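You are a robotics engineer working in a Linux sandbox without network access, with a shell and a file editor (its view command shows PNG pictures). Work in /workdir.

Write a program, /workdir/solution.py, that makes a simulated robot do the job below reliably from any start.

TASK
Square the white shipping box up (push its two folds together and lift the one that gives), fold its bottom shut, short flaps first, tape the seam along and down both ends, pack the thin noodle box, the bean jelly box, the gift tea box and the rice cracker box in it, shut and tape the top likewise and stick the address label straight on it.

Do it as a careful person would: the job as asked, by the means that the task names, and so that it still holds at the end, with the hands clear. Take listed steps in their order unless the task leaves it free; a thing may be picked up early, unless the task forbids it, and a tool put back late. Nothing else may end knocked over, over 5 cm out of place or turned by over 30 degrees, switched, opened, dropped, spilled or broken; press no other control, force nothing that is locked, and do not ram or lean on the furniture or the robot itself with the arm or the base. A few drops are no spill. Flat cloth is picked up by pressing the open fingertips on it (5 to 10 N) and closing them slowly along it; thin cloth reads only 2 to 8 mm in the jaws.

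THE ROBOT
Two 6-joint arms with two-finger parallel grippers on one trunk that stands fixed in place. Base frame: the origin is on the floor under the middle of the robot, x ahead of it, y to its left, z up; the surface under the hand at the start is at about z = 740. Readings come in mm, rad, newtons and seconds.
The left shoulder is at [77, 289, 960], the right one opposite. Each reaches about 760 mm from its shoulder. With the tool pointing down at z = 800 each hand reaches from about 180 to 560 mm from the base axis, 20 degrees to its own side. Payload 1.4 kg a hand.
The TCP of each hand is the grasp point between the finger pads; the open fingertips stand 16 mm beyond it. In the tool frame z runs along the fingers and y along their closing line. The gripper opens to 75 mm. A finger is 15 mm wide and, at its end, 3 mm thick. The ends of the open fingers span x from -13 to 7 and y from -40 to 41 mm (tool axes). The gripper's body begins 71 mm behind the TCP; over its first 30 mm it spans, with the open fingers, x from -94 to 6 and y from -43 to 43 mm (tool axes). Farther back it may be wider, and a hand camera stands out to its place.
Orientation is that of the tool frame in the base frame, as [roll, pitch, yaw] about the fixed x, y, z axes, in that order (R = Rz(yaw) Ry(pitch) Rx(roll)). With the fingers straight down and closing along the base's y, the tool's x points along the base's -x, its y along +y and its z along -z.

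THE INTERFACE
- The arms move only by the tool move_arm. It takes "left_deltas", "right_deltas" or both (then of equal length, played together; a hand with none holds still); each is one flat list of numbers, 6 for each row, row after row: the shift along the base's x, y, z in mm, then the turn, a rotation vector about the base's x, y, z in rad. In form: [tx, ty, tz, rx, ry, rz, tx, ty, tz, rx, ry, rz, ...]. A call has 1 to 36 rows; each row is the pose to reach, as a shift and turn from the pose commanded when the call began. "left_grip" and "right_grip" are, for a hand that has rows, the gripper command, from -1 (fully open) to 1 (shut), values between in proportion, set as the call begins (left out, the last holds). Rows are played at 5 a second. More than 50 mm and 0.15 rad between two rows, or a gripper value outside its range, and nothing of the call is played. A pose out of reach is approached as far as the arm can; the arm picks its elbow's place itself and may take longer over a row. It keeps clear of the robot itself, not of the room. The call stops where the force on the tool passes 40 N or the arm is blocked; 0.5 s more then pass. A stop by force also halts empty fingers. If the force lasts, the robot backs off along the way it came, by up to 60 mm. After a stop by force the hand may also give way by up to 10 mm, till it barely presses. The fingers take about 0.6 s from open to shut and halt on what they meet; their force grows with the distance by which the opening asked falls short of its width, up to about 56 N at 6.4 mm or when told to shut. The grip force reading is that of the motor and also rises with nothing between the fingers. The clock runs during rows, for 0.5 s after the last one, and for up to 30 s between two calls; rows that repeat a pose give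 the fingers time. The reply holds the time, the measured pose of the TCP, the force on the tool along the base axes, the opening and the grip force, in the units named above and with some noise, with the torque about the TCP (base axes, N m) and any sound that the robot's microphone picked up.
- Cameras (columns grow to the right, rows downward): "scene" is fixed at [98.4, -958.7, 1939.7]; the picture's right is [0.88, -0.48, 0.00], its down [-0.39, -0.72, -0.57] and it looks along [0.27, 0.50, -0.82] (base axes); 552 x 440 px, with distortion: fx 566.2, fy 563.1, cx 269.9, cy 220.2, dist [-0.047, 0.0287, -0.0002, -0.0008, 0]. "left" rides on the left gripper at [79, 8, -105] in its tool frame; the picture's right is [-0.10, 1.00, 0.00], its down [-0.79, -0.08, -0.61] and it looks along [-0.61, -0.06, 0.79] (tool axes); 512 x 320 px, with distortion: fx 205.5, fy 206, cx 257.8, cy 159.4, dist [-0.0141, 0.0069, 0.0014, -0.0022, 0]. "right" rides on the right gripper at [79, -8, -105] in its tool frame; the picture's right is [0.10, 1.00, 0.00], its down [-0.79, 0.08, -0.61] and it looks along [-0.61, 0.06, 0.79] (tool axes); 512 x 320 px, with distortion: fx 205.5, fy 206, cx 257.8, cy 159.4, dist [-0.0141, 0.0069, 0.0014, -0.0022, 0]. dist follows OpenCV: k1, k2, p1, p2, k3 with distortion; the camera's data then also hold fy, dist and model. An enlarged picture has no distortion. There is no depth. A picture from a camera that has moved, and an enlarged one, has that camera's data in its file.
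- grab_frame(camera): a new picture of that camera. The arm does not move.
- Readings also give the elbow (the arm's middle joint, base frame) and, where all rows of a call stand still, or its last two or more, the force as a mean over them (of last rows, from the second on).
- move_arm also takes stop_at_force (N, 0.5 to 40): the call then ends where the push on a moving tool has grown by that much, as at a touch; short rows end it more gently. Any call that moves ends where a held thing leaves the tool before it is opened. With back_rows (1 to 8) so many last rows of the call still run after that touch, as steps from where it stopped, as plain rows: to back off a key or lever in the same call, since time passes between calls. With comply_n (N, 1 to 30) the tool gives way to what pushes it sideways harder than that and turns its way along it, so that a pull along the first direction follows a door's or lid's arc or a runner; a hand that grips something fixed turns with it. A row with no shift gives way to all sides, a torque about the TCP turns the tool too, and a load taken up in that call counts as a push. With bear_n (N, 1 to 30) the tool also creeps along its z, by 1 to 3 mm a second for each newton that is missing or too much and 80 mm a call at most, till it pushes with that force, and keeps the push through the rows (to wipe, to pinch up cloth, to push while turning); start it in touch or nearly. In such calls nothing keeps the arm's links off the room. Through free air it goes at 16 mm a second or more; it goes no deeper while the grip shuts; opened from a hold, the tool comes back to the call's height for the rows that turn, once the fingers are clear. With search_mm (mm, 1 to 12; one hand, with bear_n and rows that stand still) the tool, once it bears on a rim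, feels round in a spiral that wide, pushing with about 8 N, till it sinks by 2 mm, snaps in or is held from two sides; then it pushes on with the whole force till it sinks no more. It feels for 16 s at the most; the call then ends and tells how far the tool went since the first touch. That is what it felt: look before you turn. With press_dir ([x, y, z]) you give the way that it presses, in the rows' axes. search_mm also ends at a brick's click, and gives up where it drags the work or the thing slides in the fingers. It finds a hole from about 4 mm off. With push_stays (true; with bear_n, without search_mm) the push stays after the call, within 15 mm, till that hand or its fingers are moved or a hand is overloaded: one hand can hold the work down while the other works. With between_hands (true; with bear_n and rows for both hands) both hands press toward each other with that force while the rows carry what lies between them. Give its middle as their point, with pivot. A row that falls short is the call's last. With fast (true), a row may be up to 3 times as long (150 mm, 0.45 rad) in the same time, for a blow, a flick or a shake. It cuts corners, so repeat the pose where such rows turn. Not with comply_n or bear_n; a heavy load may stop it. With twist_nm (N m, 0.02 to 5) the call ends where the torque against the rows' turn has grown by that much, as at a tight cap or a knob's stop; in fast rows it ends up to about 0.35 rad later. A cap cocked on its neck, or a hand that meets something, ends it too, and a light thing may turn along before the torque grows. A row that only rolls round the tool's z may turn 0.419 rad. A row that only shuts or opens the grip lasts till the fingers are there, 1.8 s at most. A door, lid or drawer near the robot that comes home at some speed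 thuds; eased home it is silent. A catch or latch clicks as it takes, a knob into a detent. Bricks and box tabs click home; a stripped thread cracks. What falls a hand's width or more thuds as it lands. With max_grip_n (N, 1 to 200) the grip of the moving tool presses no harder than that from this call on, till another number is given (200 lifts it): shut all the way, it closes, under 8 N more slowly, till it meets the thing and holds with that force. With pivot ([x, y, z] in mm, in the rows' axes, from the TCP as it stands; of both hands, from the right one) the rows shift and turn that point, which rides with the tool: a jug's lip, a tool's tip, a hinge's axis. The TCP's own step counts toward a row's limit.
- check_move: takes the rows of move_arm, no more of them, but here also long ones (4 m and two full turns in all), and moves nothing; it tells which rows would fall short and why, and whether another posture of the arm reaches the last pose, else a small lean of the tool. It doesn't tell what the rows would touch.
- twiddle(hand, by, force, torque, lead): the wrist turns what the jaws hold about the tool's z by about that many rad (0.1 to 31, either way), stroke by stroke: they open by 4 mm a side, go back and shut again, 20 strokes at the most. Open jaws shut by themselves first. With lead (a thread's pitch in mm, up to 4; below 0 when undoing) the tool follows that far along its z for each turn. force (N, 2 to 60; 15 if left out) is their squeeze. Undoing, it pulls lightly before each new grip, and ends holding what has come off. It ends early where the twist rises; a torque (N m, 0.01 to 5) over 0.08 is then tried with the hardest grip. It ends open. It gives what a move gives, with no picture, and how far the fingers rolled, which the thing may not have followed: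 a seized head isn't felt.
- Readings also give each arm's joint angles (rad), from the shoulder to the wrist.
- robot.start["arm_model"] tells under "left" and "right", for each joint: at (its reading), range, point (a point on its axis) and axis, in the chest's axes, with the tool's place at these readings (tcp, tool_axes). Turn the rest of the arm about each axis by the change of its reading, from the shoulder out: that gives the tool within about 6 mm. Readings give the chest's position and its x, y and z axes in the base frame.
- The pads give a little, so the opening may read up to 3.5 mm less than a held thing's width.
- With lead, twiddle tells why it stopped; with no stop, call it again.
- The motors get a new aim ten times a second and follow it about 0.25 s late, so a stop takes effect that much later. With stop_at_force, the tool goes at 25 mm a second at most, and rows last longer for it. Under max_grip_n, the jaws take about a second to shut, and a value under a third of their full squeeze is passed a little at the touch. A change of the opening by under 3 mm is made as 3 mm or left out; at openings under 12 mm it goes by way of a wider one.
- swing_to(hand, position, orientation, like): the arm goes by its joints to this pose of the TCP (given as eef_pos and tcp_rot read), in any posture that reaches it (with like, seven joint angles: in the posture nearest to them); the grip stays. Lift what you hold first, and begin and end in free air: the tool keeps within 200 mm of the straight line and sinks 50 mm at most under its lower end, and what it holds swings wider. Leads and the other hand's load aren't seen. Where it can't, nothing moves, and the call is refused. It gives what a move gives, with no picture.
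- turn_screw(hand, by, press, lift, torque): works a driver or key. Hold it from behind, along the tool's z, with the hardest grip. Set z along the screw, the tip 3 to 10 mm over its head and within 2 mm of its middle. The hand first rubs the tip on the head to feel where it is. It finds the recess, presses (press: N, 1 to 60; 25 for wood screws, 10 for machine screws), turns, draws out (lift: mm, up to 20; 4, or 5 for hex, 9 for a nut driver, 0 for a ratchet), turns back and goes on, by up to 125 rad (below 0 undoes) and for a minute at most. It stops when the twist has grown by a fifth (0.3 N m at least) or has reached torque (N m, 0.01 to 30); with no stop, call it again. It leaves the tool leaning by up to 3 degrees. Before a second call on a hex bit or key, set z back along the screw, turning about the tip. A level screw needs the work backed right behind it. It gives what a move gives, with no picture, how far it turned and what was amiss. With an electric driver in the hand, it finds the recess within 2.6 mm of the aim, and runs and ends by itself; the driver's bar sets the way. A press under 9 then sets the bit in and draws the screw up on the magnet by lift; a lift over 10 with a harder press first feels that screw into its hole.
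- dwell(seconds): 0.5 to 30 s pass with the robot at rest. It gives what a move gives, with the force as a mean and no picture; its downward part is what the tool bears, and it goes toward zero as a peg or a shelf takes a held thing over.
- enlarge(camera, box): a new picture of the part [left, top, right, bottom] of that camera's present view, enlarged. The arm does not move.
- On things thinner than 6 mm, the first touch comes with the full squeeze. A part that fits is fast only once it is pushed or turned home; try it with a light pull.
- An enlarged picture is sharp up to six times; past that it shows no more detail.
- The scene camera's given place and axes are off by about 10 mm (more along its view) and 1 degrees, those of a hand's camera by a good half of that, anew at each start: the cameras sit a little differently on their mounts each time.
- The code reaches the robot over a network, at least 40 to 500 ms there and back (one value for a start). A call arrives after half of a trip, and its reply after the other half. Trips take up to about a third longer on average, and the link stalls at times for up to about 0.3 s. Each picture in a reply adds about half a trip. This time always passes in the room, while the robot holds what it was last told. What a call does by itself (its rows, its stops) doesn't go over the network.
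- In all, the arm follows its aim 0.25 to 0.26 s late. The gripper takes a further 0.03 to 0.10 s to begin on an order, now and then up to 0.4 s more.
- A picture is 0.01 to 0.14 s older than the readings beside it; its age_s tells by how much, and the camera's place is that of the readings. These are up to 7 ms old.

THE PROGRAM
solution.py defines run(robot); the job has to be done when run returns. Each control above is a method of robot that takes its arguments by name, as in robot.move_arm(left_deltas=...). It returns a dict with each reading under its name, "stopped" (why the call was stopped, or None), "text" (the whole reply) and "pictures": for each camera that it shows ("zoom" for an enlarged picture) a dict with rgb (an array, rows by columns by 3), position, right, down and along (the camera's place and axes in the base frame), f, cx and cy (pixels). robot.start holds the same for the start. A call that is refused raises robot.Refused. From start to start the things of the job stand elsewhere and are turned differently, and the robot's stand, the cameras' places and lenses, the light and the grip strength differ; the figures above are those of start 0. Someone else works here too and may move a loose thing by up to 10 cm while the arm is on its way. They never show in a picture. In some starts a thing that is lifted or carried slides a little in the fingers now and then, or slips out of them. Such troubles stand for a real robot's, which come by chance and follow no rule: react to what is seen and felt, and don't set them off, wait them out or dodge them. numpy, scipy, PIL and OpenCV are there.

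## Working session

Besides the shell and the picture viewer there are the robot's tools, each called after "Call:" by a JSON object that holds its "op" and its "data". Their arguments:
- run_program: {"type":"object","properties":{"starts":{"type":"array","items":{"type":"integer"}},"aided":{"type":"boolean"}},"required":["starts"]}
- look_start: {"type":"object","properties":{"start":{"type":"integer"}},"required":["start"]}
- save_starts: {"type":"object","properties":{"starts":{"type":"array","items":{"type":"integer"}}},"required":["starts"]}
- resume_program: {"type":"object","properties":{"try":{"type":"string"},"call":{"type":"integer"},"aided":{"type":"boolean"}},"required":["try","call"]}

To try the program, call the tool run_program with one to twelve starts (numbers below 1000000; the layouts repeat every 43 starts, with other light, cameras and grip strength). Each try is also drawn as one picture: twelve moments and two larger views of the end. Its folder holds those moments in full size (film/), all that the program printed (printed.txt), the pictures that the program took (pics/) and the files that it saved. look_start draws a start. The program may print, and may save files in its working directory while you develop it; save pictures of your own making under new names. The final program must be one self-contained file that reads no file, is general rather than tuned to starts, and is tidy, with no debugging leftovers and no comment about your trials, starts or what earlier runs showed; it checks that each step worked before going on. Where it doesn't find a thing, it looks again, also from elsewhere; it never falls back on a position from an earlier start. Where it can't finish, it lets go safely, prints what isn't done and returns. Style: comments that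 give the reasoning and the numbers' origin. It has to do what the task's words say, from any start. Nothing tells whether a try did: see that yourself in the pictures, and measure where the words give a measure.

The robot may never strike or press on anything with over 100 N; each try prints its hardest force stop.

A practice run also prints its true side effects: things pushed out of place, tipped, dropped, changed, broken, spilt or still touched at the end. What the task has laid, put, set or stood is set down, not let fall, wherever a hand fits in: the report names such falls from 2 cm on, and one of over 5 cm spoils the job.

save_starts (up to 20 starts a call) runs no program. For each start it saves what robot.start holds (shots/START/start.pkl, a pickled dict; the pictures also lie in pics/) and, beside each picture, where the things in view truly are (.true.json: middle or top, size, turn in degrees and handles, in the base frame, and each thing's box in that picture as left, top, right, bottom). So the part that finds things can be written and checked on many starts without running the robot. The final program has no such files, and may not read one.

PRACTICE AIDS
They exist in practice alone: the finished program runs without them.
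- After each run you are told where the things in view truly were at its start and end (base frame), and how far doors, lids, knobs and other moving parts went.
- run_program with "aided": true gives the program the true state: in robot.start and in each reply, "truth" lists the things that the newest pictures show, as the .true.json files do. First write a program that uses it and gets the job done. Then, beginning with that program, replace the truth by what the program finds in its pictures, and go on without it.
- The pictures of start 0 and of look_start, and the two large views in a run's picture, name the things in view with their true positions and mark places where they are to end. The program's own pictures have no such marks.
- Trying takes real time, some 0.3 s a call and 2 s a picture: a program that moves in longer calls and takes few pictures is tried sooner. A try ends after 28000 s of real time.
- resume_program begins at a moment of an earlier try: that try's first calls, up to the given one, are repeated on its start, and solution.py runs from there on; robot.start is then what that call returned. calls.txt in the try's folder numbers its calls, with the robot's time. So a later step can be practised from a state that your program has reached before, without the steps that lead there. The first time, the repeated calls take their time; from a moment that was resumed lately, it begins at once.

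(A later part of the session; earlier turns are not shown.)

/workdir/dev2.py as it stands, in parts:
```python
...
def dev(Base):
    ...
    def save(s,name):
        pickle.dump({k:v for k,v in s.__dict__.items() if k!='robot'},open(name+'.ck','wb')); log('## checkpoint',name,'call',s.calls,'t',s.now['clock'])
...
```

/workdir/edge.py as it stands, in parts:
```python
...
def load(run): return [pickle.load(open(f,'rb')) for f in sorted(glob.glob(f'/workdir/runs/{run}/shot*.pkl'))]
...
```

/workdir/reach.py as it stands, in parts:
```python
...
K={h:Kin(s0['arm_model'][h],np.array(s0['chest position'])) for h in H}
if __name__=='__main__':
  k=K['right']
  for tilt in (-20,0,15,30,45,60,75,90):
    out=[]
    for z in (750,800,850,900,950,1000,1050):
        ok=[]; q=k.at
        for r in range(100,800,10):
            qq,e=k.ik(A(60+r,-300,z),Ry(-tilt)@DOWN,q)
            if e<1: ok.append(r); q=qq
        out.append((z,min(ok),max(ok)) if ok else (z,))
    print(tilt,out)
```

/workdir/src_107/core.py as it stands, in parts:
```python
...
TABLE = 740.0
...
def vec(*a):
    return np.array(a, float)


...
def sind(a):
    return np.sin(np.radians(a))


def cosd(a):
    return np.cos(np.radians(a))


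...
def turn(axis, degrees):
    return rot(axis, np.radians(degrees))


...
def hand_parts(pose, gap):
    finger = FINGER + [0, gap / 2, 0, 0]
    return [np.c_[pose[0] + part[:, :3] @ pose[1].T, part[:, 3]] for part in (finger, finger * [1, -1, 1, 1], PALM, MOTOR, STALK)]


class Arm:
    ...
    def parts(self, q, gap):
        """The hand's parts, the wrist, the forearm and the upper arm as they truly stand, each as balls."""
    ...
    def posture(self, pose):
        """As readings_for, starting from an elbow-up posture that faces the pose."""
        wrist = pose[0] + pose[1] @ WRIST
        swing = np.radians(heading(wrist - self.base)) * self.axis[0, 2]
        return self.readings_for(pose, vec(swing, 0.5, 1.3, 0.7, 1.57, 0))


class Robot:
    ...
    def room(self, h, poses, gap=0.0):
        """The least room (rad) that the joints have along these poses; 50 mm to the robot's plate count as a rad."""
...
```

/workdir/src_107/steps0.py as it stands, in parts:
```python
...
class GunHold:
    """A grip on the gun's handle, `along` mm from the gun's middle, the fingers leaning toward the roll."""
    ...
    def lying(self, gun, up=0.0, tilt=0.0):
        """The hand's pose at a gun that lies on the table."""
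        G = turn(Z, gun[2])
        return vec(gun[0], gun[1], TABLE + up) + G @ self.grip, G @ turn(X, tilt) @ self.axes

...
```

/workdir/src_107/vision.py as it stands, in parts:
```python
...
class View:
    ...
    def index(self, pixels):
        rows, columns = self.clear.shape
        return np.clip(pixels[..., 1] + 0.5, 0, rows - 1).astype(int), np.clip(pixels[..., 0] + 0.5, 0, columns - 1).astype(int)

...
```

```bash
cd /workdir && cat wrap.py dev.py 2>/dev/null | head -170; ls *.py | tr '\n' ' '
```

```text
import sys; sys.path.insert(0,'/workdir')
from dev2 import *
def run(robot): auto(robot)
import numpy as np, cv2, pickle, os, json, time
from scipy.spatial.transform import Rotation as Rot
from kin import *
np.set_printoptions(precision=1,suppress=True,linewidth=200)
A=lambda *x: np.array(x,float)
def unit(v): v=np.asarray(v,float); return v/np.linalg.norm(v)
def Rz(d): return rotax((0,0,1),np.radians(d))
def Ry(d): return rotax((0,1,0),np.radians(d))
def Rx(d): return rotax((1,0,0),np.radians(d))
def frame(z,x):
    z=unit(z); x=unit(np.asarray(x,float)-z*np.dot(x,z)); return np.c_[x,np.cross(z,x),z]
def frame_y(z,y):
    z=unit(z); y=unit(np.asarray(y,float)-z*np.dot(y,z)); return np.c_[np.cross(y,z),y,z]
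DOWN=np.diag([-1.,1,-1])
def logR(R): return Rot.from_matrix(R).as_rotvec()
H=('left','right')
class Bot:
    def __init__(s,robot):
        s.r=robot; st=robot.start; s.n=0; s.log=open('log.txt','a'); s.shots=[]; s.hist=[]
        s0=pickle.load(open('/workdir/shots/0/start.pkl','rb'))
        s.K={h:Kin(s0['arm_model'][h],np.array(s0['chest position'])) for h in H}
        s.last={}; s.truth={}
        s.take(st)
        if 'left_eef_pos' not in s.last or 'right_eef_pos' not in s.last:
            s.take(robot.dwell(seconds=0.5))
        s.cmd={h:s.pose(h) for h in H if h+'_eef_pos' in s.last}
    def take(s,r):
        s.last.update(r); s.reply=r
        for t in r.get('truth') or []: s.truth[t['name'].replace('white shipping ','')]=t
        s.hist.append({k:v for k,v in r.items() if k!='pictures'})
        return r
    def p(s,*a):
        print(*a,file=s.log,flush=True)
    def pose(s,h): return np.array(s.last[h+'_eef_pos'],float),Rot.from_euler('xyz',s.last[h+'_tcp_rot']).as_matrix()
    def q(s,h): return np.array(s.last[h+'_joint angles'])[[0,1,3,4,5,6]]
    def F(s,h): return np.array(s.last[h+'_ft_force'])
    def rep(s,h,tag=''):
        p,R=s.pose(h); c,C=s.cmd[h]
        s.p(f"{tag} t={s.last['clock']} {h[0]} p={p} e={p-c} er={np.degrees(logR(R@C.T))} F={s.F(h)} g={s.last[h+'_finger_gap']}/{s.last[h+'_finger_force']}")
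    def rows(s,seq,grip=None,tag='',**kw):
        n=max(len(v) for v in seq.values())
        for i in range(0,n,36):
            a=dict(kw)
            for h,v in seq.items():
                v=list(v)+[v[-1]]*(n-len(v)); c,C=s.cmd[h]
                a[h+'_deltas']=[float(x) for p,R in v[i:i+36] for x in np.r_[p-c,logR(R@C.T)]]
                if grip and h in grip and i==0: a[h+'_grip']=float(grip[h])
            r=s.take(s.r.move_arm(**a))
            extra=[l for l in r['text'].split('\n') if not l.startswith(('left_','right_','chest','clock')) and 'joints allow' not in l]
            for h,v in seq.items():
                s.cmd[h]=v[min(i+35,len(v)-1)]
                if r['stopped'] or any(h+' hand out of reach' in l for l in extra) or 'bear_n' in kw or 'comply_n' in kw: s.cmd[h]=s.pose(h)
            if extra or r['stopped']: s.p('   !',r['stopped'],extra)
            if r['stopped']: break
        for h in seq: s.rep(h,tag)
        return r
    def go(s,left=None,right=None,v=40,w=0.12,grip=None,hold=0,tag='',**kw):
        W={h:(x if isinstance(x,list) else [x]) for h,x in (('left',left),('right',right)) if x is not None}
        m=max(len(x) for x in W.values()); seq={h:[] for h in W}; cur={h:s.cmd[h] for h in W}
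        for k in range(m):
            nx={}
            for h in W:
                p,R=W[h][min(k,len(W[h])-1)]
                nx[h]=(cur[h][0] if p is None else np.array(p,float),cur[h][1] if R is None else R)
            n=max(1,*[int(np.ceil(max(np.linalg.norm(nx[h][0]-cur[h][0])/v,np.linalg.norm(logR(nx[h][1]@cur[h][1].T))/w))) for h in W])
            for h in W:
                d=logR(nx[h][1]@cur[h][1].T)
                for i in range(1,n+1): seq[h].append((cur[h][0]+(nx[h][0]-cur[h][0])*i/n,rv(d*i/n)@cur[h][1]))
            cur=nx
        for h in W: seq[h]+=[seq[h][-1]]*hold
        return s.rows(seq,grip,tag,**kw)
    def ik(s,h,p,R,q0=None):
        K=s.K[h]; q,e=K.ik(np.array(p,float),R,s.q(h) if q0 is None else q0)
        if e>1:
            q2,e2=K.ik(np.array(p,float),R,K.at)
            if e2<e: q,e=q2,e2
        if e>1: s.p('   IK fail',h,p,e,q.round(2).tolist())
        return q
    def jgo(s,left=None,right=None,v=45,w=0.14,grip=None,tag='',**kw):
        seq={}
        for h,x in (('left',left),('right',right)):
            if x is None: continue
            K=s.K[h]; q0=s.ik(h,*s.cmd[h]); q1=s.ik(h,x[0],x[1],q0); n=2
            while True:
                P=[K.fk(q0+(q1-q0)*i/n) for i in range(n+1)]
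                m=max(max(np.linalg.norm(a[0]-b[0])/v,np.linalg.norm(logR(a[1]@b[1].T))/w) for a,b in zip(P,P[1:]))
                if m<=1: break
                n=int(n*m)+1
            seq[h]=P[1:]
        return s.rows(seq,grip,tag,**kw)
    def grip(s,h,g,n=4,**kw): return s.rows({h:[s.cmd[h]]*n},{h:g},'grip',**kw)
    def dwell(s,t): return s.take(s.r.dwell(seconds=t))
    def shot(s,cam,box=None,tag=''):
        r=s.take(s.r.enlarge(camera=cam,box=[int(x) for x in box]) if box is not None else s.r.grab_frame(camera=cam))
        pic=dict(r['pictures']['zoom' if box is not None else cam]); pic['cam']=cam; pic['tag']=tag
        pic['state']={k:v for k,v in s.last.items() if k!='pictures'}; pic['truth']=dict(s.truth)
        pickle.dump(pic,open(f'shot{len(s.shots):03d}.pkl','wb')); s.shots.append(pic)
        return pic
    def look(s,p,size=300,tag='',cam='scene'):
        c=s.scene if hasattr(s,'scene') else None
        if c is None: c=s.scene=s.r.start['pictures'].get('scene') or s.shot('scene')
        d=np.array(p)-c['position']; z=d@c['along']; u=c['cx']+c['f']*(d@c['right'])/z; v=c['cy']+c['f']*(d@c['down'])/z; k=size/2*c['f']/z
        return s.shot('scene',[max(0,u-k*1.25),max(0,v-k),min(552,u+k*1.25),min(440,v+k)],tag)
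    def angles(s,tag=''):
        s.p('   ang',tag,{k.replace('box ','').replace(' flap','').replace('bottom','b').replace('top','t'):t['now'] for k,t in sorted(s.truth.items()) if 'now' in t})
CAM={'left':A(79,8,-105),'right':A(79,-8,-105)}
BASE={'left':A(60,300,0),'right':A(60,-300,0)}
def radial(h,p,tilt,roll=0):
    """tool leaning outward by tilt from straight down, in the arm's own plane"""
    d=np.array(p)-BASE[h]; return Rz(np.degrees(np.arctan2(d[1],d[0])))@Ry(-tilt)@DOWN@Rz(roll)
def proj(c,p):
    d=np.array(p,float)-c['position']; z=d@c['along']
    return np.stack([c['cx']+c['f']*(d@c['right'])/z,c['cy']+c.get('fy',c['f'])*(d@c['down'])/z],-1)
def ray(c,uv):
    uv=np.array(uv,float).reshape(-1,2)
    x=np.c_[(uv[:,0]-c['cx'])/c['f'],(uv[:,1]-c['cy'])/c.get('fy',c['f'])]
    if 'dist' in c: x=cv2.undistortPoints(x[:,None],np.eye(3),np.array(c['dist']))[:,0]
    return x[:,:1]*c['right']+x[:,1:]*c['down']+c['along']
def onz(c,uv,z):
    d=ray(c,uv); return c['position']+d*((z-c['position'][2])/d[:,2])[:,None]
def hzoom(b,h,p,size,tag=''):
    t,R=b.pose(h); sg=1 if h=='left' else -1
    c=dict(position=t+R@CAM[h],right=R@A(-0.1*sg,0.995,0),down=R@A(-0.787,-0.078*sg,-0.612),along=R@A(-0.609,-0.061*sg,0.791),f=205.5,cx=257.8,cy=159.4)
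    u,v=proj(c,p); k=size/2*c['f']/((np.array(p)-c['position'])@c['along'])
    return b.shot(h,[max(0,u-1.6*k),max(0,v-k),min(512,u+1.6*k),min(320,v+k)],tag)
def camof(h,t,R):
    sg=1 if h=='left' else -1
    return dict(position=t+R@CAM[h],right=R@A(-0.1*sg,0.995,0),down=R@A(-0.787,-0.078*sg,-0.612),along=R@A(-0.609,-0.061*sg,0.791),f=205.5,cx=257.8,cy=159.4)
def qgo(b,h,q1,v=45,w=0.14,**kw):
    return b.jgo(**{h:b.K[h].fk(q1)},**kw)
arms.py build.py calib.py calib2.py calib3.py col.py core_old.py core_v1.py design.py design2.py dev.py dev2.py dry.py dry2.py dv.py ed.py edge.py ends.py final_100.py final_107.py gr2.py gun.py gunreach.py job.py job2.py kin.py label_try.py layouts.py mc.py mkcal.py mont.py off.py ofl.py pack.py pick.py proof.py reach.py rect.py shut.py solution.py st.py st_near.py surv.py t1.py t2.py t3.py t30.py t31.py t32.py t33.py t34.py t35.py t36.py t37.py t38.py t39.py t4.py t40.py t41.py t42.py t43.py t5.py t6.py t7.py t8.py t_all.py t_bo.py t_cr.py t_dr.py t_fb.py t_st.py t_top.py t_tu.py t_x.py top.py tum.py wrap.py 
```

```bash
cd /workdir && cat dev2.py; cat ofl.py; python3 - <<'E'
from PIL import Image
fs=['309_right','312_right','335_right','337_right','339_right','327_right']
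S=Image.new('RGB',(512*3,640))
for i,f in enumerate(fs): S.paste(Image.open(f'/workdir/runs/107_start337/pics/{f}.png'),(i%3*512,i//3*320))
S.save('/workdir/v/a.png')
E
```

```text
"""development wrapper for the src modules"""
import sys; sys.path.insert(0,'/workdir/src')
from steps3 import *
import glob, pickle, os, time, traceback
np.set_printoptions(precision=1,suppress=True,linewidth=220)
_log=[None]
def log(*a):
    if _log[0] is None: _log[0]=open('log.txt','a')
    print(*a,file=_log[0],flush=True)
def dev(Base):
  class Dev(Base):
    def __init__(s,robot,state=None):
        if state is None: s.calls=0; s.truth={}; Base.__init__(s,robot); s.see(robot.start); s.scene=robot.start['pictures']['scene']
        else:
            s.__dict__.update(uneven=0.,aside=np.zeros(3),attempts=dict.fromkeys(GOODS,0),unsure=set(),aims=cycle((0,5,-5)),box=None,slant=None,label_laid=False,held={},lost=None,strayed=set(),stacks={1:7.,-1:7.}); s.__dict__.update(pickle.load(open(state,'rb'))); s.robot=robot; s.stacks={{1:'far',-1:'near'}.get(k,k):v for k,v in s.stacks.items()}
        s.shots=0
    def see(s,r):
        s.fresh=set()
        for t in r.get('truth') or []: k=t['name'].replace('white shipping ',''); s.truth[k]=t; s.fresh.add(k)
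    def call(s,name,**a):
        r=Base.call(s,name,**a); s.calls+=1; s.see(r)
        for l in r['text'].split('\n'):
            if l.startswith('heard') or 'out of reach' in l: log('   ~',l,'call',s.calls)
        if name=='move_arm':
            with open('moves.txt','a') as f:
                w=[x for x in traceback.extract_stack() if '/src/steps' in x.filename or 'survey' in x.filename][-1:]
                print(s.calls,s.now['clock'],*[f'{x.name}:{x.lineno}' for x in w],*[f"{h[0]} tip={s.tip(h)} d={s.read_pose(h)[0]-s.told[h][0]-a[h+'_deltas'][-6:-3]} F={s.force(h)} g={s.gap(h)}" for h in HANDS if h+'_deltas' in a],r['stopped'] or '',file=f)
        if name in ('grab_frame','enlarge'):
            pic=dict(r['pictures']['zoom' if name=='enlarge' else a['camera']]); pic['cam']=a['camera']
            pic['tag']='>'.join(f.name for f in traceback.extract_stack()[:-1] if '/src/' in f.filename and f.name not in ('look','<listcomp>'))[-40:]
            pic['state']={k:v for k,v in s.now.items() if k not in ('pictures','arm_model')}; pic['truth']=dict(s.truth); pic['fresh']=s.fresh; pic['error']={h:s.arm[h].error for h in HANDS}; pic['load']={h:s.arm[h].load for h in HANDS}; pic['call']=s.calls
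            pickle.dump(pic,open(f'shot{s.shots:03d}.pkl','wb')); s.shots+=1
        return r
    trace=()
    def move(s,*a,**k):
        Base.move(s,*a,**k)
        w=traceback.extract_stack()[-2]
        if w.name in s.trace: s.note(f'{w.name}:{w.lineno}',*[f"{h[0]} {s.tip(h)} e={s.pose(h)[0]-s.goal(h)[0]}" for h in HANDS if h in k],truth=True)
    def failed(s,e):
        log('FAILED',repr(e)[:260],' '.join(f'{f.name}:{f.lineno}' for f in traceback.extract_tb(e.__traceback__) if '/src/' in f.filename))
        s.note('end',truth=True); s.shot(); s.fails=getattr(s,'fails',0)+1
        if s.fails>s.patience: raise SystemError('enough')
    patience=6
    def save(s,name):
        pickle.dump({k:v for k,v in s.__dict__.items() if k!='robot'},open(name+'.ck','wb')); log('## checkpoint',name,'call',s.calls,'t',s.now['clock'])
    def note(s,*a,truth=False,look=False,zoom=None):
        log(f"[{s.calls} {s.now['clock']:.0f}s]",*[round(x,2) if isinstance(x,float) else x for x in a])
        if look: s.look(look)
        if truth:
            s.zoom(zoom if zoom is not None else vec(*getattr(s,'station',(400,-250))[:2],820),520); s.angles(); s.tell(a[0])
    def tell(s,tag):
        T=s.truth; g=lambda k:(np.int32(T[k].get('centre',T[k].get('top'))).tolist(),int(T[k]['yaw']),T[k].get('tilt')) if k in s.fresh else None
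        if 'gun' in tag:
            log('      true gun',g('blue tape gun'),'expected',s.pose('right')[0]+s.pose('right')[1]@TAPING.in_tool(29*Z) if s.arm['right'].load[0] else '','gap',s.gap('right'))
        if tag=='packed': log('      true',[g(k) for k in GOODS])
        if tag in('band','label off'): log('      true label',g('address label'))
        if tag in('box','flat','pinch','top'):
            P=lambda k:vec(*T[k]['centre']); F=s.fresh
            if {'box left wall','box right wall'}<=F: log('      true box',(P('box left wall')+P('box right wall'))/2,round(heading(P('box right wall')-P('box left wall')),1))
    def rep(s,tag='',hs=HANDS):
        for h in ([hs] if isinstance(hs,str) else hs):
            p,R=s.pose(h); g,G=s.goal(h)
            log(f"{tag} t={s.now['clock']} {h[0]} tip={s.tip(h)} e={p-g} er={np.degrees(logm(R@G.T))} F={s.force(h)} g={s.gap(h)}")
    def shot(s,cam='scene'): s.call('grab_frame',camera=cam)
    def zoom(s,p,size=300):
        c=s.scene; d=np.array(p)-c['position']; z=d@c['along']; u=c['cx']+c['f']*(d@c['right'])/z; v=c['cy']+c['f']*(d@c['down'])/z; k=size/2*c['f']/z
        s.call('enlarge',camera='scene',box=[int(x) for x in (max(0,u-k*1.25),max(0,v-k),min(552,u+k*1.25),min(440,v+k))])
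    def angles(s,tag=''):
        log('   ang',tag,' '.join(f"{k.replace('box ','').replace(' flap','').replace(' bottom','B').replace(' top','T').replace(' wall','W')}={t['now']:.0f}" for k,t in sorted(s.truth.items()) if 'now' in t and k in s.fresh),
            *[(k,t.get('centre',t.get('top')),t['yaw'],t.get('tilt')) for k,t in s.truth.items() if k in s.fresh and k=='box'])
  return Dev
def auto(robot,last=99,trace=(),first=None):
    """goes on from whichever checkpoint s<k> has the present clock"""
    if robot.start['clock']<1: return go(robot,None,0,last,trace)
    for f in sorted(glob.glob('/workdir/runs/*/s[0-9]*.ck'),reverse=True):
        n=pickle.load(open(f,'rb'))['now']
        if abs(n['clock']-robot.start['clock'])<3 and all(np.abs(np.subtract(n[h+'_joint angles'],robot.start[h+'_joint angles'])).max()<0.006 for h in HANDS) and abs(n['chest position'][0]-robot.start['chest position'][0])<0.5:
            log('from',f); return go(robot,f[len('/workdir/runs/'):-3],first if first is not None else int(os.path.basename(f)[1:-3])+1,last,trace)
    log('no checkpoint')
def go(robot,ck=None,first=0,last=99,trace=(),b=None):
    """runs the steps first..last; ck = checkpoint file of an earlier try"""
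    b=b or dev(Job)(robot,ck and f'/workdir/runs/{ck}.ck'); b.trace=trace
    for k,(name,step) in enumerate(b.steps()):
        if first<=k<=last:
            log('==',k,name)
            try: ok=b.attempt(name,step)
            except Exception as e: log('CRASH',repr(e)[:200],' '.join(f'{f.name}:{f.lineno}' for f in traceback.extract_tb(e.__traceback__) if '/src/' in f.filename)); ok=False
            if not ok: log('GAVE UP'); return b
            b.save(f's{k}')
    log('DONE'); return b
def resumed(robot,run):
    """the checkpoint of that run whose clock is the present one"""
    for f in glob.glob(f'/workdir/runs/{run}/*.ck'):
        if abs(pickle.load(open(f,'rb'))['now']['clock']-robot.start['clock'])<3: return f[len('/workdir/runs/'):-3]
"""offline helpers for src modules"""
import sys,pickle,glob; sys.path.insert(0,'/workdir/src')
from vision import *
np.set_printoptions(precision=1,suppress=True,linewidth=220)
def start(n): return pickle.load(open(f'/workdir/shots/{n}/start.pkl','rb'))
def mkarms(S): return {h:Arm(S['arm_model'][h],np.array(S['chest position'])) for h in HANDS}
def mkview(pic,h,st,arms): return View(pic,h,arms,{k:np.array(st[k+'_joint angles'])[Arm.JOINTS] for k in HANDS},{k:st[k+'_finger_gap'] for k in HANDS})
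def shots(run): return [pickle.load(open(f,'rb')) for f in sorted(glob.glob(f'/workdir/runs/{run}/shot*.pkl'))]
def draw(view,items=(),k=1,tag=''):
    im=np.uint8(np.clip(view.rgb,0,255))[...,::-1].copy(); im[~view.clear]=im[~view.clear]*0.6+[0,0,50]
    im=cv2.resize(im,None,fx=k,fy=k,interpolation=cv2.INTER_CUBIC)
    for shape,pose in items:
        px,n,seen=view.outline(*shape.at(pose))
        for p in px[seen]: cv2.circle(im,tuple(np.int32(((p+.5)*k-.5)*4)),4,(0,0,255),-1,cv2.LINE_AA,2)
    im=im[::-1,::-1].copy(); cv2.putText(im,tag,(3,14),0,0.5,(0,255,255),1); return im
def sheet(ims,cols=3,name='a'):
    ims=list(ims)
    while len(ims)%cols: ims.append(ims[0]*0)
    cv2.imwrite(f'/workdir/v/{name}.png',np.vstack([np.hstack(ims[i:i+cols]) for i in range(0,len(ims),cols)]))
def views_of(run,idx):
    P=shots(run); arms=mkarms(pickle.load(open(f'/workdir/runs/{run}/s0.ck','rb'))['now'] if 0 else start(0)); V=[]
    ck=sorted(glob.glob(f'/workdir/runs/{run}/*.ck'))[0]; import steps3; arms=pickle.load(open(ck,'rb'))['arm']
    for i in idx:
        p=P[i]
        for h in HANDS: arms[h].error=p['error'][h]; arms[h].load=p['load'][h]
        V.append(mkview(p,p['cam'],p['state'],arms))
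    return V
```

View /workdir/v/a.png

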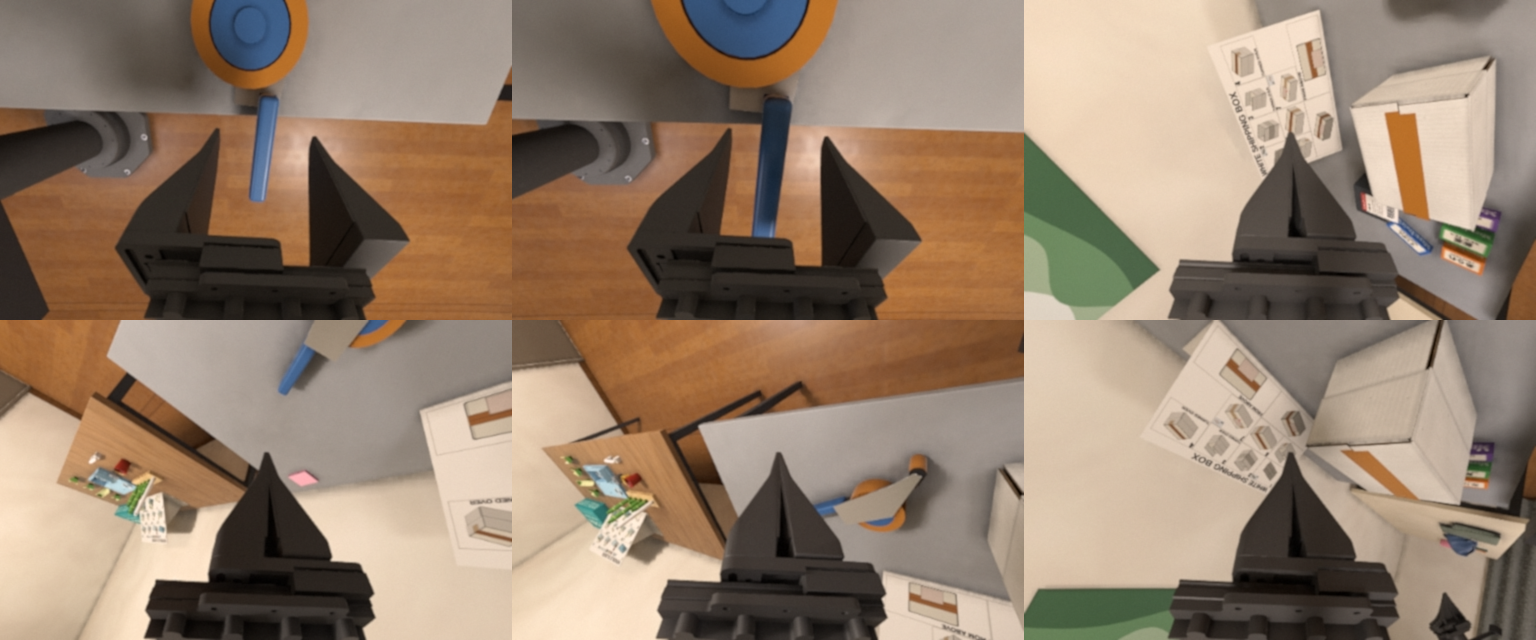

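```bash
cd /workdir && sed -n 1,135p src/steps1.py; python3 - <<'E'
from ofl import *
import steps3
for r in sorted(glob.glob('runs/104_start*/s1.ck')+glob.glob('runs/097_start*/s1.ck')):
    d=pickle.load(open(r,'rb')); print(r[5:-6],d['edge'],d['station'],d['home'],d['parking'],round(d['free_to']))
print(np.degrees(d['arm']['right'].range))
E
```

```text
from steps0 import *


class Opening(Handling):
    # ------------------------------------------------------------ making room

    def clearance(self, station, things):
        """How far these things stay from the carton, flat or turning, and from the left hand at its fold; 20 mm are plenty."""
        turning = min(thing.distance(vec(*station[:2], TABLE)) for thing in things) - 152           # half the carton's diagonal
        return min(apart([flat_block(station)], things) - 5, turning - 10, self.left_lean(station, things)[1])

    def best_station(self, things):
        """Where the carton is best worked on: near the table's edge, clear of these things, and in the left arm's reach."""
        def merit(station):
            spare = self.clearance(station, things)                     # its first 8 mm count threefold
            return min(spare, 3 * spare - 16) - abs(station[1] + 235) / 8 - max((station[0] - 400) / 8, (400 - station[0]) / 2)

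        nearest = np.clip(self.edge + 115, 400, 450)                    # any nearer, the right arm is cramped: that is the last resort
        stations = [vec(x, y, -90) for x in (nearest, nearest + 20, np.clip(self.edge + 115, 380, 450)) for y in range(-305, -210, 10)]
        return max((s for s in stations if np.linalg.norm(s[:2] - self.arm['left'].base[:2]) < 685), key=merit)

    def clearing(self, station):
        """Which of the goods near this station the left hand can set aside, in which hold and where to; or None."""
        needed = part_of(station, (10, 0), (566, 330, 14))              # the flat carton, and 150 mm for the left hand
        for name, item in sorted(self.goods.items(), key=lambda good: apart([good[1]], [flat_block(station)])):
            others = self.obstacles(name) + [flat_block(self.flat)]
            hold = apart([item], [needed]) < 0 and self.hold_for('left', item, others)
            spot = hold and self.free_spot(item, hold, others, vec(400, 150), lambda spot: apart([spot], [needed]) > 0)
            if spot:
                return name, hold, spot
        return None

    def choose_station(self):
        """Settles on the working place. The feeder has to stay where it is, but goods that leave no room are set aside."""
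        feeder = self.obstacles()[:1]
        wanted = self.best_station(feeder)
        for _ in range(8):
            if self.lost in self.goods:
                self.goods[self.lost], self.lost = self.find_item(self.lost, self.look_aside()), None
            self.station = self.best_station(self.obstacles())
            cramped = self.clearance(self.station, self.obstacles()) < min(8, self.clearance(wanted, feeder) - 3)
            move = cramped and self.clearing(wanted)
            self.note('station', self.station, self.clearance(self.station, self.obstacles()), move and (move[0], move[1], move[2].pose))  #dev
            if not move:
                return
            if not self.hand_on(*move):
                self.check_goods(self.look_aside())

    def choose_parking(self):
        """A pose for the gun, right of the carton and of the hand at its fold, in which the taping grip can take it."""
        keep_off = [flat_block(self.flat), part_of(self.station, (115, 0), (476, 274, 14))]
        spots = []
        for out in range(430, 521, 15):
            for bearing in range(-76, -39, 3):
                for yaw in bearing + vec(70, 76, 84):
                    grip = self.arm['right'].base + turn(Z, bearing) @ (out * X)
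                    gun = np.r_[(grip - turn(Z, yaw) @ TAPING.grip)[:2], yaw]
                    if gun[0] + 22 > self.edge + 35:                    # its weight well on the table
                        spots.append((min(apart(gun_blocks(gun), keep_off), 35) - abs(bearing + 55) / 3 - abs(out - 460) / 8, gun))
        for _, gun in sorted(spots, key=lambda spot: -spot[0]):
            if self.room('right', [TAPING.lying(gun, up) for up in (0, 45)]) > 0.14:
                return gun
        raise Trouble('there is no place to park the tape gun')

    def make_room(self):
        self.choose_station()
        self.parking = self.choose_parking()
        self.shift_gun([self.parking])

    def left_stop(self, flat, how, off=0.0, up=0.0, push=0.0):
        """The left fingertips at the left fold; on the table they press down, so that they do not ride over it."""
        block = flat_block(flat)
        tip = block.c - (208 + off) * block.u + up * Z
        return (*by_tip(tip, poking(block.u, *how)), push * block.u - (up <= 0) * (2 + push / 5) * Z)

    def left_lean(self, flat, things):
        """The lean and swing in which the left hand best gets at the left fold, and how far it then stays from these things."""
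        options = []
        for how in ((30, 0), (32, 25), (32, 45), (38, 0), (38, 25), (38, 45), (46, 25), (30, -20), (22, 0)):
            room = self.room('left', [self.left_stop(flat, how, *at) for at in ((10, 25), (-15, 0))])
            spare = min(100 * room, self.spare('left', self.left_stop(flat, how, 10), things))
            options.append((how, min(spare, 20)))
            if spare > 12:
                break
        return max(options, key=lambda option: option[1])

    def next_place(self):
        """Where the flat carton goes next: one that lies crosswise first to where it has room to turn, and then round by stages."""
        block, short = flat_block(self.flat), wrap(self.station[2] - self.flat[2])
        if abs(short) < 36:
            return flat_block(self.station)
        x = np.clip(self.free_to - 266, max(self.edge + 70, 340), self.station[0])      # its corners are 249 mm from its middle
        y = max((y for y in range(-320, -200, 10) if min(thing.distance(vec(x, y, TABLE)) for thing in self.obstacles()) > 266), default=-330)
        there = block.c[0] < x + 17 and abs(block.c[1] - y) < 17        # the soft arms do not drag it by much less
        return Block((x, y, block.yaw + there * np.sign(short) * 30), block.size)

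    def drag_flat(self):
        """Draws the flat carton on: with a hand on either side if there is room for the left one, which also turns it."""
        others, block, place = self.obstacles() + gun_blocks(self.gun), flat_block(self.flat), self.next_place()
        change = np.r_[(place.c - block.c)[:2], wrap(place.yaw - block.yaw)]
        for nearer, share, out in product((0, 30), (1, 0.6, 0.3), (175, 140, 100, 70)):
            goal = Block(block.pose + share * change, block.size)
            aside = wrap(-90 - (block.yaw + goal.yaw) / 2)              # the hands stand across from each other, at this angle to its length
            aside = aside * (abs(aside) > 30) + nearer
            ways = {}
            for h in HANDS:
                along, across = SIDE[h] * out * cosd(aside), SIDE[h] * np.clip(out * sind(aside), -105, 105)
                start = block.at(along, across, min(0, along + 35) / 28)                # the upper layer slopes down to the left fold
                ways[h] = self.dragging(h, start, goal.at(along, across) - block.at(along, across), others, 75)
            if all(ways.values()):
                self.note('two', share, out, goal.pose)  #dev
                return self.drag(-1, **ways)
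        shift = np.clip(place.c - 50 * Y - block.c, -50, 50)           # nearer, and away from what hinders the left hand
        way = np.linalg.norm(shift) > 10 and self.dragging('right', block.at(0), shift, others, 75)
        if not way:
            raise Trouble('no hand gets at the flat carton')
        self.drag(-1, right=way)

    def lay_out(self):
        """Brings the flat carton to the station."""
        for attempt in range(16):
            self.rest()
            views = self.look()
            self.flat = self.find_flat(views)
            if self.check_goods(views):
                self.choose_station()
            miss = self.flat - self.station
            self.note('flat', self.flat, self.station, truth=True)  #dev
            has, may_have = (self.left_lean(place, self.obstacles())[1] for place in (self.flat, self.station))
            if np.abs(miss[:2]).max() < 16 and abs(wrap(miss[2])) < 6 and has > min(3, may_have - 5, 9 - attempt):
                return
            self.drag_flat()
        raise Trouble('the flat carton does not slide to the working place')

    # ------------------------------------------------------------ squaring
097_start106 207.0 [ 400. -255.  -90.] [ 417.6 -594.4    9.8] [ 270.3 -714.3    0. ] 521
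097_start107 297.0 [ 412. -235.  -90.] [ 613.2 -601.    -1.6] [ 312.4 -689.9    6. ] 619
097_start108 270.0 [ 400. -235.  -90.] [ 544.6 -511.8   -5.9] [ 291.6 -702.5    3. ] 633
097_start110 216.0 [ 400. -285.  -90.] [ 412.4 -610.     9.9] [ 252.7 -739.    -3. ] 585
097_start111 168.0 [ 400. -235.  -90.] [ 370.8 -535.2   -2.9] [ 312.6 -690.     6. ] 477
097_start114 204.0 [ 400. -235.  -90.] [ 413.  -543.2    9.8] [ 291.7 -702.5    3. ] 520
097_start115 201.0 [ 400. -235.  -90.] [ 404.4 -553.5   -6.3] [ 312.6 -690.2    6. ] 513
097_start134 315.0 [ 430. -255.  -90.] [ 572.3 -690.8   12.6] [ 354.3 -715.7    9. ] 587
097_start147 207.0 [ 400. -235.  -90.] [ 438.  -542.1   27.8] [ 312.4 -689.9    6. ] 571
097_start152 228.0 [ 400. -235.  -90.] [ 449.5 -631.4   12.4] [ 312.8 -690.1    6. ] 548
097_start155 198.0 [ 400. -245.  -90.] [ 522.2 -619.7   -4.7] [ 291.8 -702.4    3. ] 637
097_start159 318.0 [ 433. -265.  -90.] [ 585.5 -669.    18.7] [ 332.3 -730.5    6. ] 658
104_start122 204.0 [ 400. -285.  -90.] [ 393.7 -662.5    8.5] [ 226.1 -734.1   -6. ] 517
104_start126 318.0 [ 433. -245.  -90.] [ 510.7 -693.2    9.8] [ 354.4 -715.8    9. ] 716
104_start161 192.0 [ 380. -305.  -90.] [ 377.8 -662.6   16.5] [ 257.  -753.4   -3. ] 558
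104_start165 204.0 [ 380. -255.  -90.] [ 393.7 -660.     8.2] [ 270.3 -714.5    0. ] 515
104_start169 315.0 [ 430. -275.  -90.] [ 508.7 -693.6   11.1] [ 332.4 -730.1    6. ] 715
104_start172 252.0 [ 400. -245.  -90.] [ 452.  -656.7    1.9] [ 291.6 -702.7    3. ] 556
104_start173 246.0 [ 400. -235.  -90.] [ 452.9 -500.9    9.1] [ 312.5 -689.9    6. ] 568
104_start175 204.0 [ 400. -235.  -90.] [ 465.1 -493.4   29.6] [ 312.6 -689.9    6. ] 508
104_start176 291.0 [ 406. -285.  -90.] [ 516.  -595.3   19.9] [ 309.4 -744.     3. ] 636
104_start178 264.0 [ 400. -235.  -90.] [ 490.7 -532.1   -7.8] [ 312.5 -690.1    6. ] 596
104_start183 150.0 [ 400. -255.  -90.] [ 430.3 -568.7   -1.3] [ 270.3 -714.3    0. ] 434
104_start186 297.0 [ 412. -265.  -90.] [ 521.  -665.     2.7] [ 332.3 -730.3    6. ] 683
[[-148.   173. ]
 [ -88.   118. ]
 [  20.6  175. ]
 [ -88.    88. ]
 [   2.   178. ]
 [-118.   118. ]]
```

```bash
cd /workdir && cat > t_flip.py <<'E'
from ofl import *
from steps3 import *
from dev2 import dev
class R: pass
b=dev(Job)(R(),'runs/097_start107/s1.ck')
arm=b.arm['right']
# flipped gun's points relative to handle axis frame (same origin as gun frame, flat)
ring=lambda cx,cy,r:[(cx+r*cosd(a),cy+r*sind(a),z) for a in range(0,360,15) for z in (2,58)]
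P=np.array(ring(37.5,-45,50)+ring(141.5,14.5,13)+[(-153,y,z) for y in (-29,-7) for z in (13,45)])
CG=vec(22,-33,29)
def pose(hold,gun,th,pitch,clear=3):
    G=turn(Z,gun[2])@turn(Y,pitch)@turn(X,th)
    rel=(P-hold.grip)@G.T
    p=hold.lying(gun)[0].copy(); p[2]=TABLE+clear-rel[:,2].min()
    return (p,G@hold.axes),G,(p+G@(CG-hold.grip))[2]-TABLE,rel[:,2].argmin()
for lean in (30,43,50):
  for th in (120,130,140,150):
    for pitch in (15,25,35):
        hold=GunHold(-72,lean,-1)
        out=[]
        for yaw in range(-100,41,20):
            gun=vec(440,-620,yaw)
            ps,G,cg,k=pose(hold,gun,th,pitch)
            way=[pose(hold,gun,th*s,pitch*s)[0] for s in np.linspace(0,1,8)]
            back=(ps[0]-110*ps[1][:,2],ps[1])
            out.append(round(b.room('right',way+[back],64),2))
        balls=np.vstack(hand_parts(ps,64)); cl=(balls[:,2]-balls[:,3]).min()-TABLE
        if cl>0: print(lean,th,pitch,'from flat %.0f'%np.degrees(np.arccos(-G[2,2])),'cg %.0f'%cg,'tcp %.0f'%(ps[0][2]-TABLE),'clear %.0f'%cl,'z',ps[1][2,2].round(2),'rim' if k<48 else 'NOSE',[float(x) for x in out])
E
python3 t_flip.py
```

```text
30 120 15 from flat 61 cg 75 tcp 112 clear 3 z 0.29 rim [-0.54, -0.35, -0.34, -0.34, -0.45, -0.3, -0.4, -0.38]
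30 120 25 from flat 63 cg 77 tcp 128 clear 17 z 0.18 rim [-0.35, -0.35, -0.44, -0.34, -0.4, -0.31, -0.41, -0.38]
30 120 35 from flat 66 cg 78 tcp 142 clear 32 z 0.07 rim [-0.33, -0.45, -0.35, -0.29, -0.35, -0.33, -0.42, -0.38]
30 130 25 from flat 54 cg 75 tcp 126 clear 6 z 0.29 rim [-0.31, -0.51, -0.34, -0.34, -0.52, -0.35, -0.45, -0.41]
30 130 35 from flat 58 cg 77 tcp 140 clear 23 z 0.17 rim [-0.35, -0.35, -0.5, -0.34, -0.48, -0.36, -0.46, -0.41]
30 140 35 from flat 51 cg 75 tcp 137 clear 15 z 0.26 rim [-0.35, -0.65, -0.35, -0.34, -0.33, -0.4, -0.5, -0.45]
30 150 35 from flat 45 cg 82 tcp 142 clear 18 z 0.33 NOSE [-0.35, -0.35, -0.6, -0.36, -0.44, -0.43, -0.32, -0.48]
43 120 15 from flat 61 cg 75 tcp 112 clear 5 z 0.18 rim [-0.35, -0.37, -0.35, -0.34, -0.41, -0.36, -0.3, -0.35]
43 120 25 from flat 63 cg 77 tcp 128 clear 23 z 0.04 rim [-0.32, -0.35, -0.35, -0.34, -0.75, -0.35, -0.31, -0.35]
43 120 35 from flat 66 cg 78 tcp 142 clear 41 z -0.09 rim [-0.39, -0.35, -0.73, -0.0, -0.27, -0.43, -0.31, -0.35]
43 130 25 from flat 54 cg 75 tcp 126 clear 11 z 0.14 rim [-0.35, -0.36, -0.35, -0.34, -0.23, -0.34, -0.34, -0.38]
43 130 35 from flat 58 cg 77 tcp 140 clear 32 z -0.01 rim [-0.35, -0.34, -0.4, -0.27, -0.33, -0.32, -0.35, -0.38]
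43 140 25 from flat 46 cg 72 tcp 121 clear 1 z 0.22 rim [-0.35, -0.35, -0.38, -0.34, -0.32, -0.3, -0.38, -0.41]
43 140 35 from flat 51 cg 75 tcp 137 clear 23 z 0.07 rim [-0.35, -0.35, -0.35, -0.34, -0.4, -0.31, -0.38, -0.41]
43 150 35 from flat 45 cg 82 tcp 142 clear 26 z 0.13 NOSE [-0.31, -0.35, -0.38, -0.34, -0.32, -0.36, -0.41, -0.44]
50 120 15 from flat 61 cg 75 tcp 112 clear 7 z 0.11 rim [-0.35, -0.35, -0.35, -0.34, -0.34, -0.31, -0.37, -0.34]
50 120 25 from flat 63 cg 77 tcp 128 clear 27 z -0.03 rim [-0.35, -0.35, -0.35, -0.12, -0.34, -0.4, -0.37, -0.33]
50 120 35 from flat 66 cg 78 tcp 142 clear 47 z -0.18 rim [-0.32, -3.27, -0.33, 0.09, 0.18, -0.33, -0.37, -0.33]
50 130 25 from flat 54 cg 75 tcp 126 clear 16 z 0.05 rim [-0.35, -0.35, -0.33, -0.34, -0.27, -0.31, -0.4, -0.36]
50 130 35 from flat 58 cg 77 tcp 140 clear 37 z -0.1 rim [-0.39, -0.35, -0.51, -0.19, 0.1, -0.38, -0.39, -0.36]
50 140 25 from flat 46 cg 72 tcp 121 clear 5 z 0.12 rim [-0.35, -0.34, -0.35, -0.35, -0.35, -0.32, -0.31, -0.39]
50 140 35 from flat 51 cg 75 tcp 137 clear 29 z -0.04 rim [-0.41, -0.35, -0.49, -0.34, -0.27, -0.48, -0.31, -0.39]
50 150 35 from flat 45 cg 82 tcp 142 clear 32 z 0.02 NOSE [-0.32, -0.35, -0.53, -0.35, -0.34, -0.42, -0.34, -0.41]
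```

```bash
cd /workdir && python3 - <<'E'
s=open('t_flip.py').read()
s=s[:s.index('for lean in')]+'''
if __name__=='__main__':
 for lean,cam in ((50,-1),(35,1)):
  for th in (120,135,150,165,180,195,210,225,240):
    for pitch in (25,35,45,55):
        hold=GunHold(-72,lean,cam)
        ps,G,cg,k=pose(hold,vec(0,0,0),th,pitch)
        balls=np.vstack(hand_parts(ps,64)); cl=(balls[:,2]-balls[:,3]).min()-TABLE
        if cl<5: continue
        out=[]
        for yaw in range(-180,180,15):
            gun=vec(0,0,yaw); gun[:2]=vec(440,-620)-(turn(Z,yaw)@vec(0,-18,0))[:2]
            ps,G,cg,k=pose(hold,gun,th,pitch)
            r=b.room('right',[ps],64)
            if r>0.05:
                q=arm.posture(ps)[0]; balls=np.vstack(arm.parts(q,64)); out.append((yaw,round(r,2).item(),int((balls[:,2]-balls[:,3]).min()-TABLE)))
        if out: print(lean,cam,th,pitch,'from flat %.0f'%np.degrees(np.arccos(-G[2,2])),'cg %.0f'%cg,'tcp %.0f'%(ps[0][2]-TABLE),'z',ps[1][2,2].round(2),'rim' if k<48 else 'NOSE',out)
'''
open('t_flip.py','w').write(s)
E
python3 t_flip.py
```

```text
50 -1 120 35 from flat 66 cg 78 tcp 142 z -0.18 rim [(-30, 0.26, 46), (-15, 0.15, 46)]
50 -1 120 45 from flat 69 cg 81 tcp 156 z -0.31 NOSE [(-30, 0.42, 69), (-15, 0.29, 69)]
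50 -1 120 55 from flat 73 cg 98 tcp 183 z -0.44 NOSE [(-150, 0.09, 106), (-45, 0.09, 106), (-30, 0.51, 106), (-15, 0.43, 106)]
50 -1 135 35 from flat 55 cg 76 tcp 139 z -0.07 rim [(-15, 0.05, 33)]
50 -1 135 45 from flat 60 cg 89 tcp 163 z -0.22 NOSE [(-135, 0.21, 67), (-15, 0.24, 67), (0, 0.22, 67)]
50 -1 135 55 from flat 66 cg 105 tcp 188 z -0.37 NOSE [(-135, 0.17, 104), (-30, 0.06, 104), (-15, 0.37, 104), (0, 0.29, 104)]
50 -1 150 45 from flat 52 cg 99 tcp 170 z -0.15 NOSE [(0, 0.12, 70)]
50 -1 150 55 from flat 60 cg 113 tcp 194 z -0.31 NOSE [(-120, 0.09, 107), (0, 0.28, 107)]
50 -1 165 45 from flat 47 cg 108 tcp 177 z -0.1 NOSE [(15, 0.09, 79)]
50 -1 165 55 from flat 56 cg 121 tcp 200 z -0.27 NOSE [(0, 0.08, 115), (15, 0.25, 115)]
50 -1 180 55 from flat 55 cg 128 tcp 205 z -0.26 NOSE [(-105, 0.24, 126), (15, 0.19, 126)]
50 -1 195 45 from flat 47 cg 125 tcp 189 z -0.1 NOSE [(-90, 0.07, 91), (30, 0.07, 91)]
50 -1 195 55 from flat 56 cg 135 tcp 210 z -0.27 NOSE [(-90, 0.24, 124), (30, 0.24, 124)]
50 -1 210 45 from flat 52 cg 132 tcp 193 z -0.15 NOSE [(45, 0.13, 93)]
50 -1 210 55 from flat 60 cg 140 tcp 213 z -0.31 NOSE [(-90, 0.08, 126), (-75, 0.3, 126), (45, 0.29, 126)]
50 -1 225 45 from flat 60 cg 137 tcp 196 z -0.22 NOSE [(-75, 0.19, 99), (-60, 0.07, 99)]
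50 -1 225 55 from flat 66 cg 144 tcp 215 z -0.37 NOSE [(-75, 0.34, 131), (-60, 0.28, 131)]
50 -1 240 35 from flat 66 cg 129 tcp 172 z -0.18 NOSE [(-60, 0.21, 76)]
50 -1 240 45 from flat 69 cg 139 tcp 196 z -0.31 NOSE [(-75, 0.13, 109), (-60, 0.31, 109), (-45, 0.15, 108)]
50 -1 240 55 from flat 73 cg 145 tcp 215 z -0.44 NOSE [(-75, 0.08, 138), (-60, 0.44, 138), (-45, 0.26, 138)]
35 1 120 35 from flat 66 cg 78 tcp 142 z 0.01 rim [(-135, 0.21, 65), (-120, 0.14, 65), (-30, 0.06, 65)]
35 1 120 45 from flat 69 cg 81 tcp 156 z -0.12 NOSE [(-150, 0.08, 87), (-135, 0.25, 87), (-120, 0.5, 87), (-105, 0.33, 87), (-90, 0.17, 87), (-75, 0.1, 87), (-60, 0.13, 87), (-45, 0.32, 87), (-30, 0.19, 87)]
35 1 120 55 from flat 73 cg 98 tcp 183 z -0.23 NOSE [(-150, 0.21, 123), (-135, 0.34, 123), (-120, 0.58, 123), (-105, 0.72, 123), (-90, 0.59, 123), (-75, 0.48, 123), (-60, 0.49, 123), (-45, 0.57, 123), (-30, 0.27, 123)]
35 1 135 45 from flat 60 cg 89 tcp 163 z 0.0 NOSE [(-120, 0.27, 73), (-105, 0.12, 73), (-30, 0.07, 73)]
35 1 135 55 from flat 66 cg 105 tcp 188 z -0.14 NOSE [(-135, 0.13, 111), (-120, 0.33, 111), (-105, 0.62, 111), (-90, 0.45, 111), (-75, 0.37, 111), (-60, 0.37, 111), (-45, 0.47, 111), (-30, 0.38, 111), (-15, 0.12, 111)]
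35 1 150 55 from flat 60 cg 113 tcp 194 z -0.06 NOSE [(-120, 0.11, 104), (-105, 0.37, 104), (-90, 0.36, 104), (-75, 0.25, 104), (-60, 0.21, 104), (-45, 0.25, 104), (-30, 0.37, 104), (-15, 0.24, 104)]
35 1 165 55 from flat 56 cg 121 tcp 200 z -0.02 NOSE [(-105, 0.14, 101), (-90, 0.32, 101), (-75, 0.2, 101), (-60, 0.14, 101), (-45, 0.14, 101), (-30, 0.19, 101), (-15, 0.32, 101), (0, 0.13, 101)]
35 1 180 55 from flat 55 cg 128 tcp 205 z 0.0 NOSE [(-90, 0.2, 104), (-75, 0.22, 104), (-60, 0.15, 104), (-45, 0.12, 104), (-30, 0.15, 104), (-15, 0.22, 104), (0, 0.36, 104), (15, 0.06, 104)]
35 1 195 55 from flat 56 cg 135 tcp 210 z -0.02 NOSE [(-75, 0.27, 111), (-60, 0.25, 111), (-45, 0.19, 111), (-30, 0.19, 111), (-15, 0.24, 111), (0, 0.34, 111), (15, 0.29, 111)]
35 1 210 55 from flat 60 cg 140 tcp 213 z -0.06 NOSE [(-75, 0.07, 123), (-60, 0.38, 123), (-45, 0.36, 123), (-30, 0.32, 123), (-15, 0.34, 123), (0, 0.41, 123), (15, 0.54, 123), (30, 0.25, 123)]
35 1 225 45 from flat 60 cg 137 tcp 196 z 0.0 NOSE [(-60, 0.12, 105), (-45, 0.07, 105), (0, 0.1, 105), (15, 0.21, 105), (30, 0.37, 105), (45, 0.16, 105)]
35 1 225 55 from flat 66 cg 144 tcp 215 z -0.14 NOSE [(-60, 0.2, 138), (-45, 0.54, 138), (-30, 0.47, 138), (-15, 0.44, 138), (0, 0.53, 138), (15, 0.66, 138), (30, 0.49, 138), (45, 0.24, 138), (60, 0.11, 138)]
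35 1 240 35 from flat 66 cg 129 tcp 172 z 0.01 NOSE [(30, 0.19, 95), (45, 0.33, 95), (60, 0.08, 95)]
35 1 240 45 from flat 69 cg 139 tcp 196 z -0.12 NOSE [(-45, 0.33, 127), (-30, 0.39, 127), (-15, 0.32, 127), (0, 0.34, 127), (15, 0.43, 127), (30, 0.6, 127), (45, 0.38, 127), (60, 0.16, 127)]
35 1 240 55 from flat 73 cg 145 tcp 215 z -0.23 NOSE [(-45, 0.37, 155), (-30, 0.6, 155), (-15, 0.52, 155), (0, 0.56, 155), (15, 0.7, 155), (30, 0.74, 155), (45, 0.47, 155), (60, 0.27, 155)]
```

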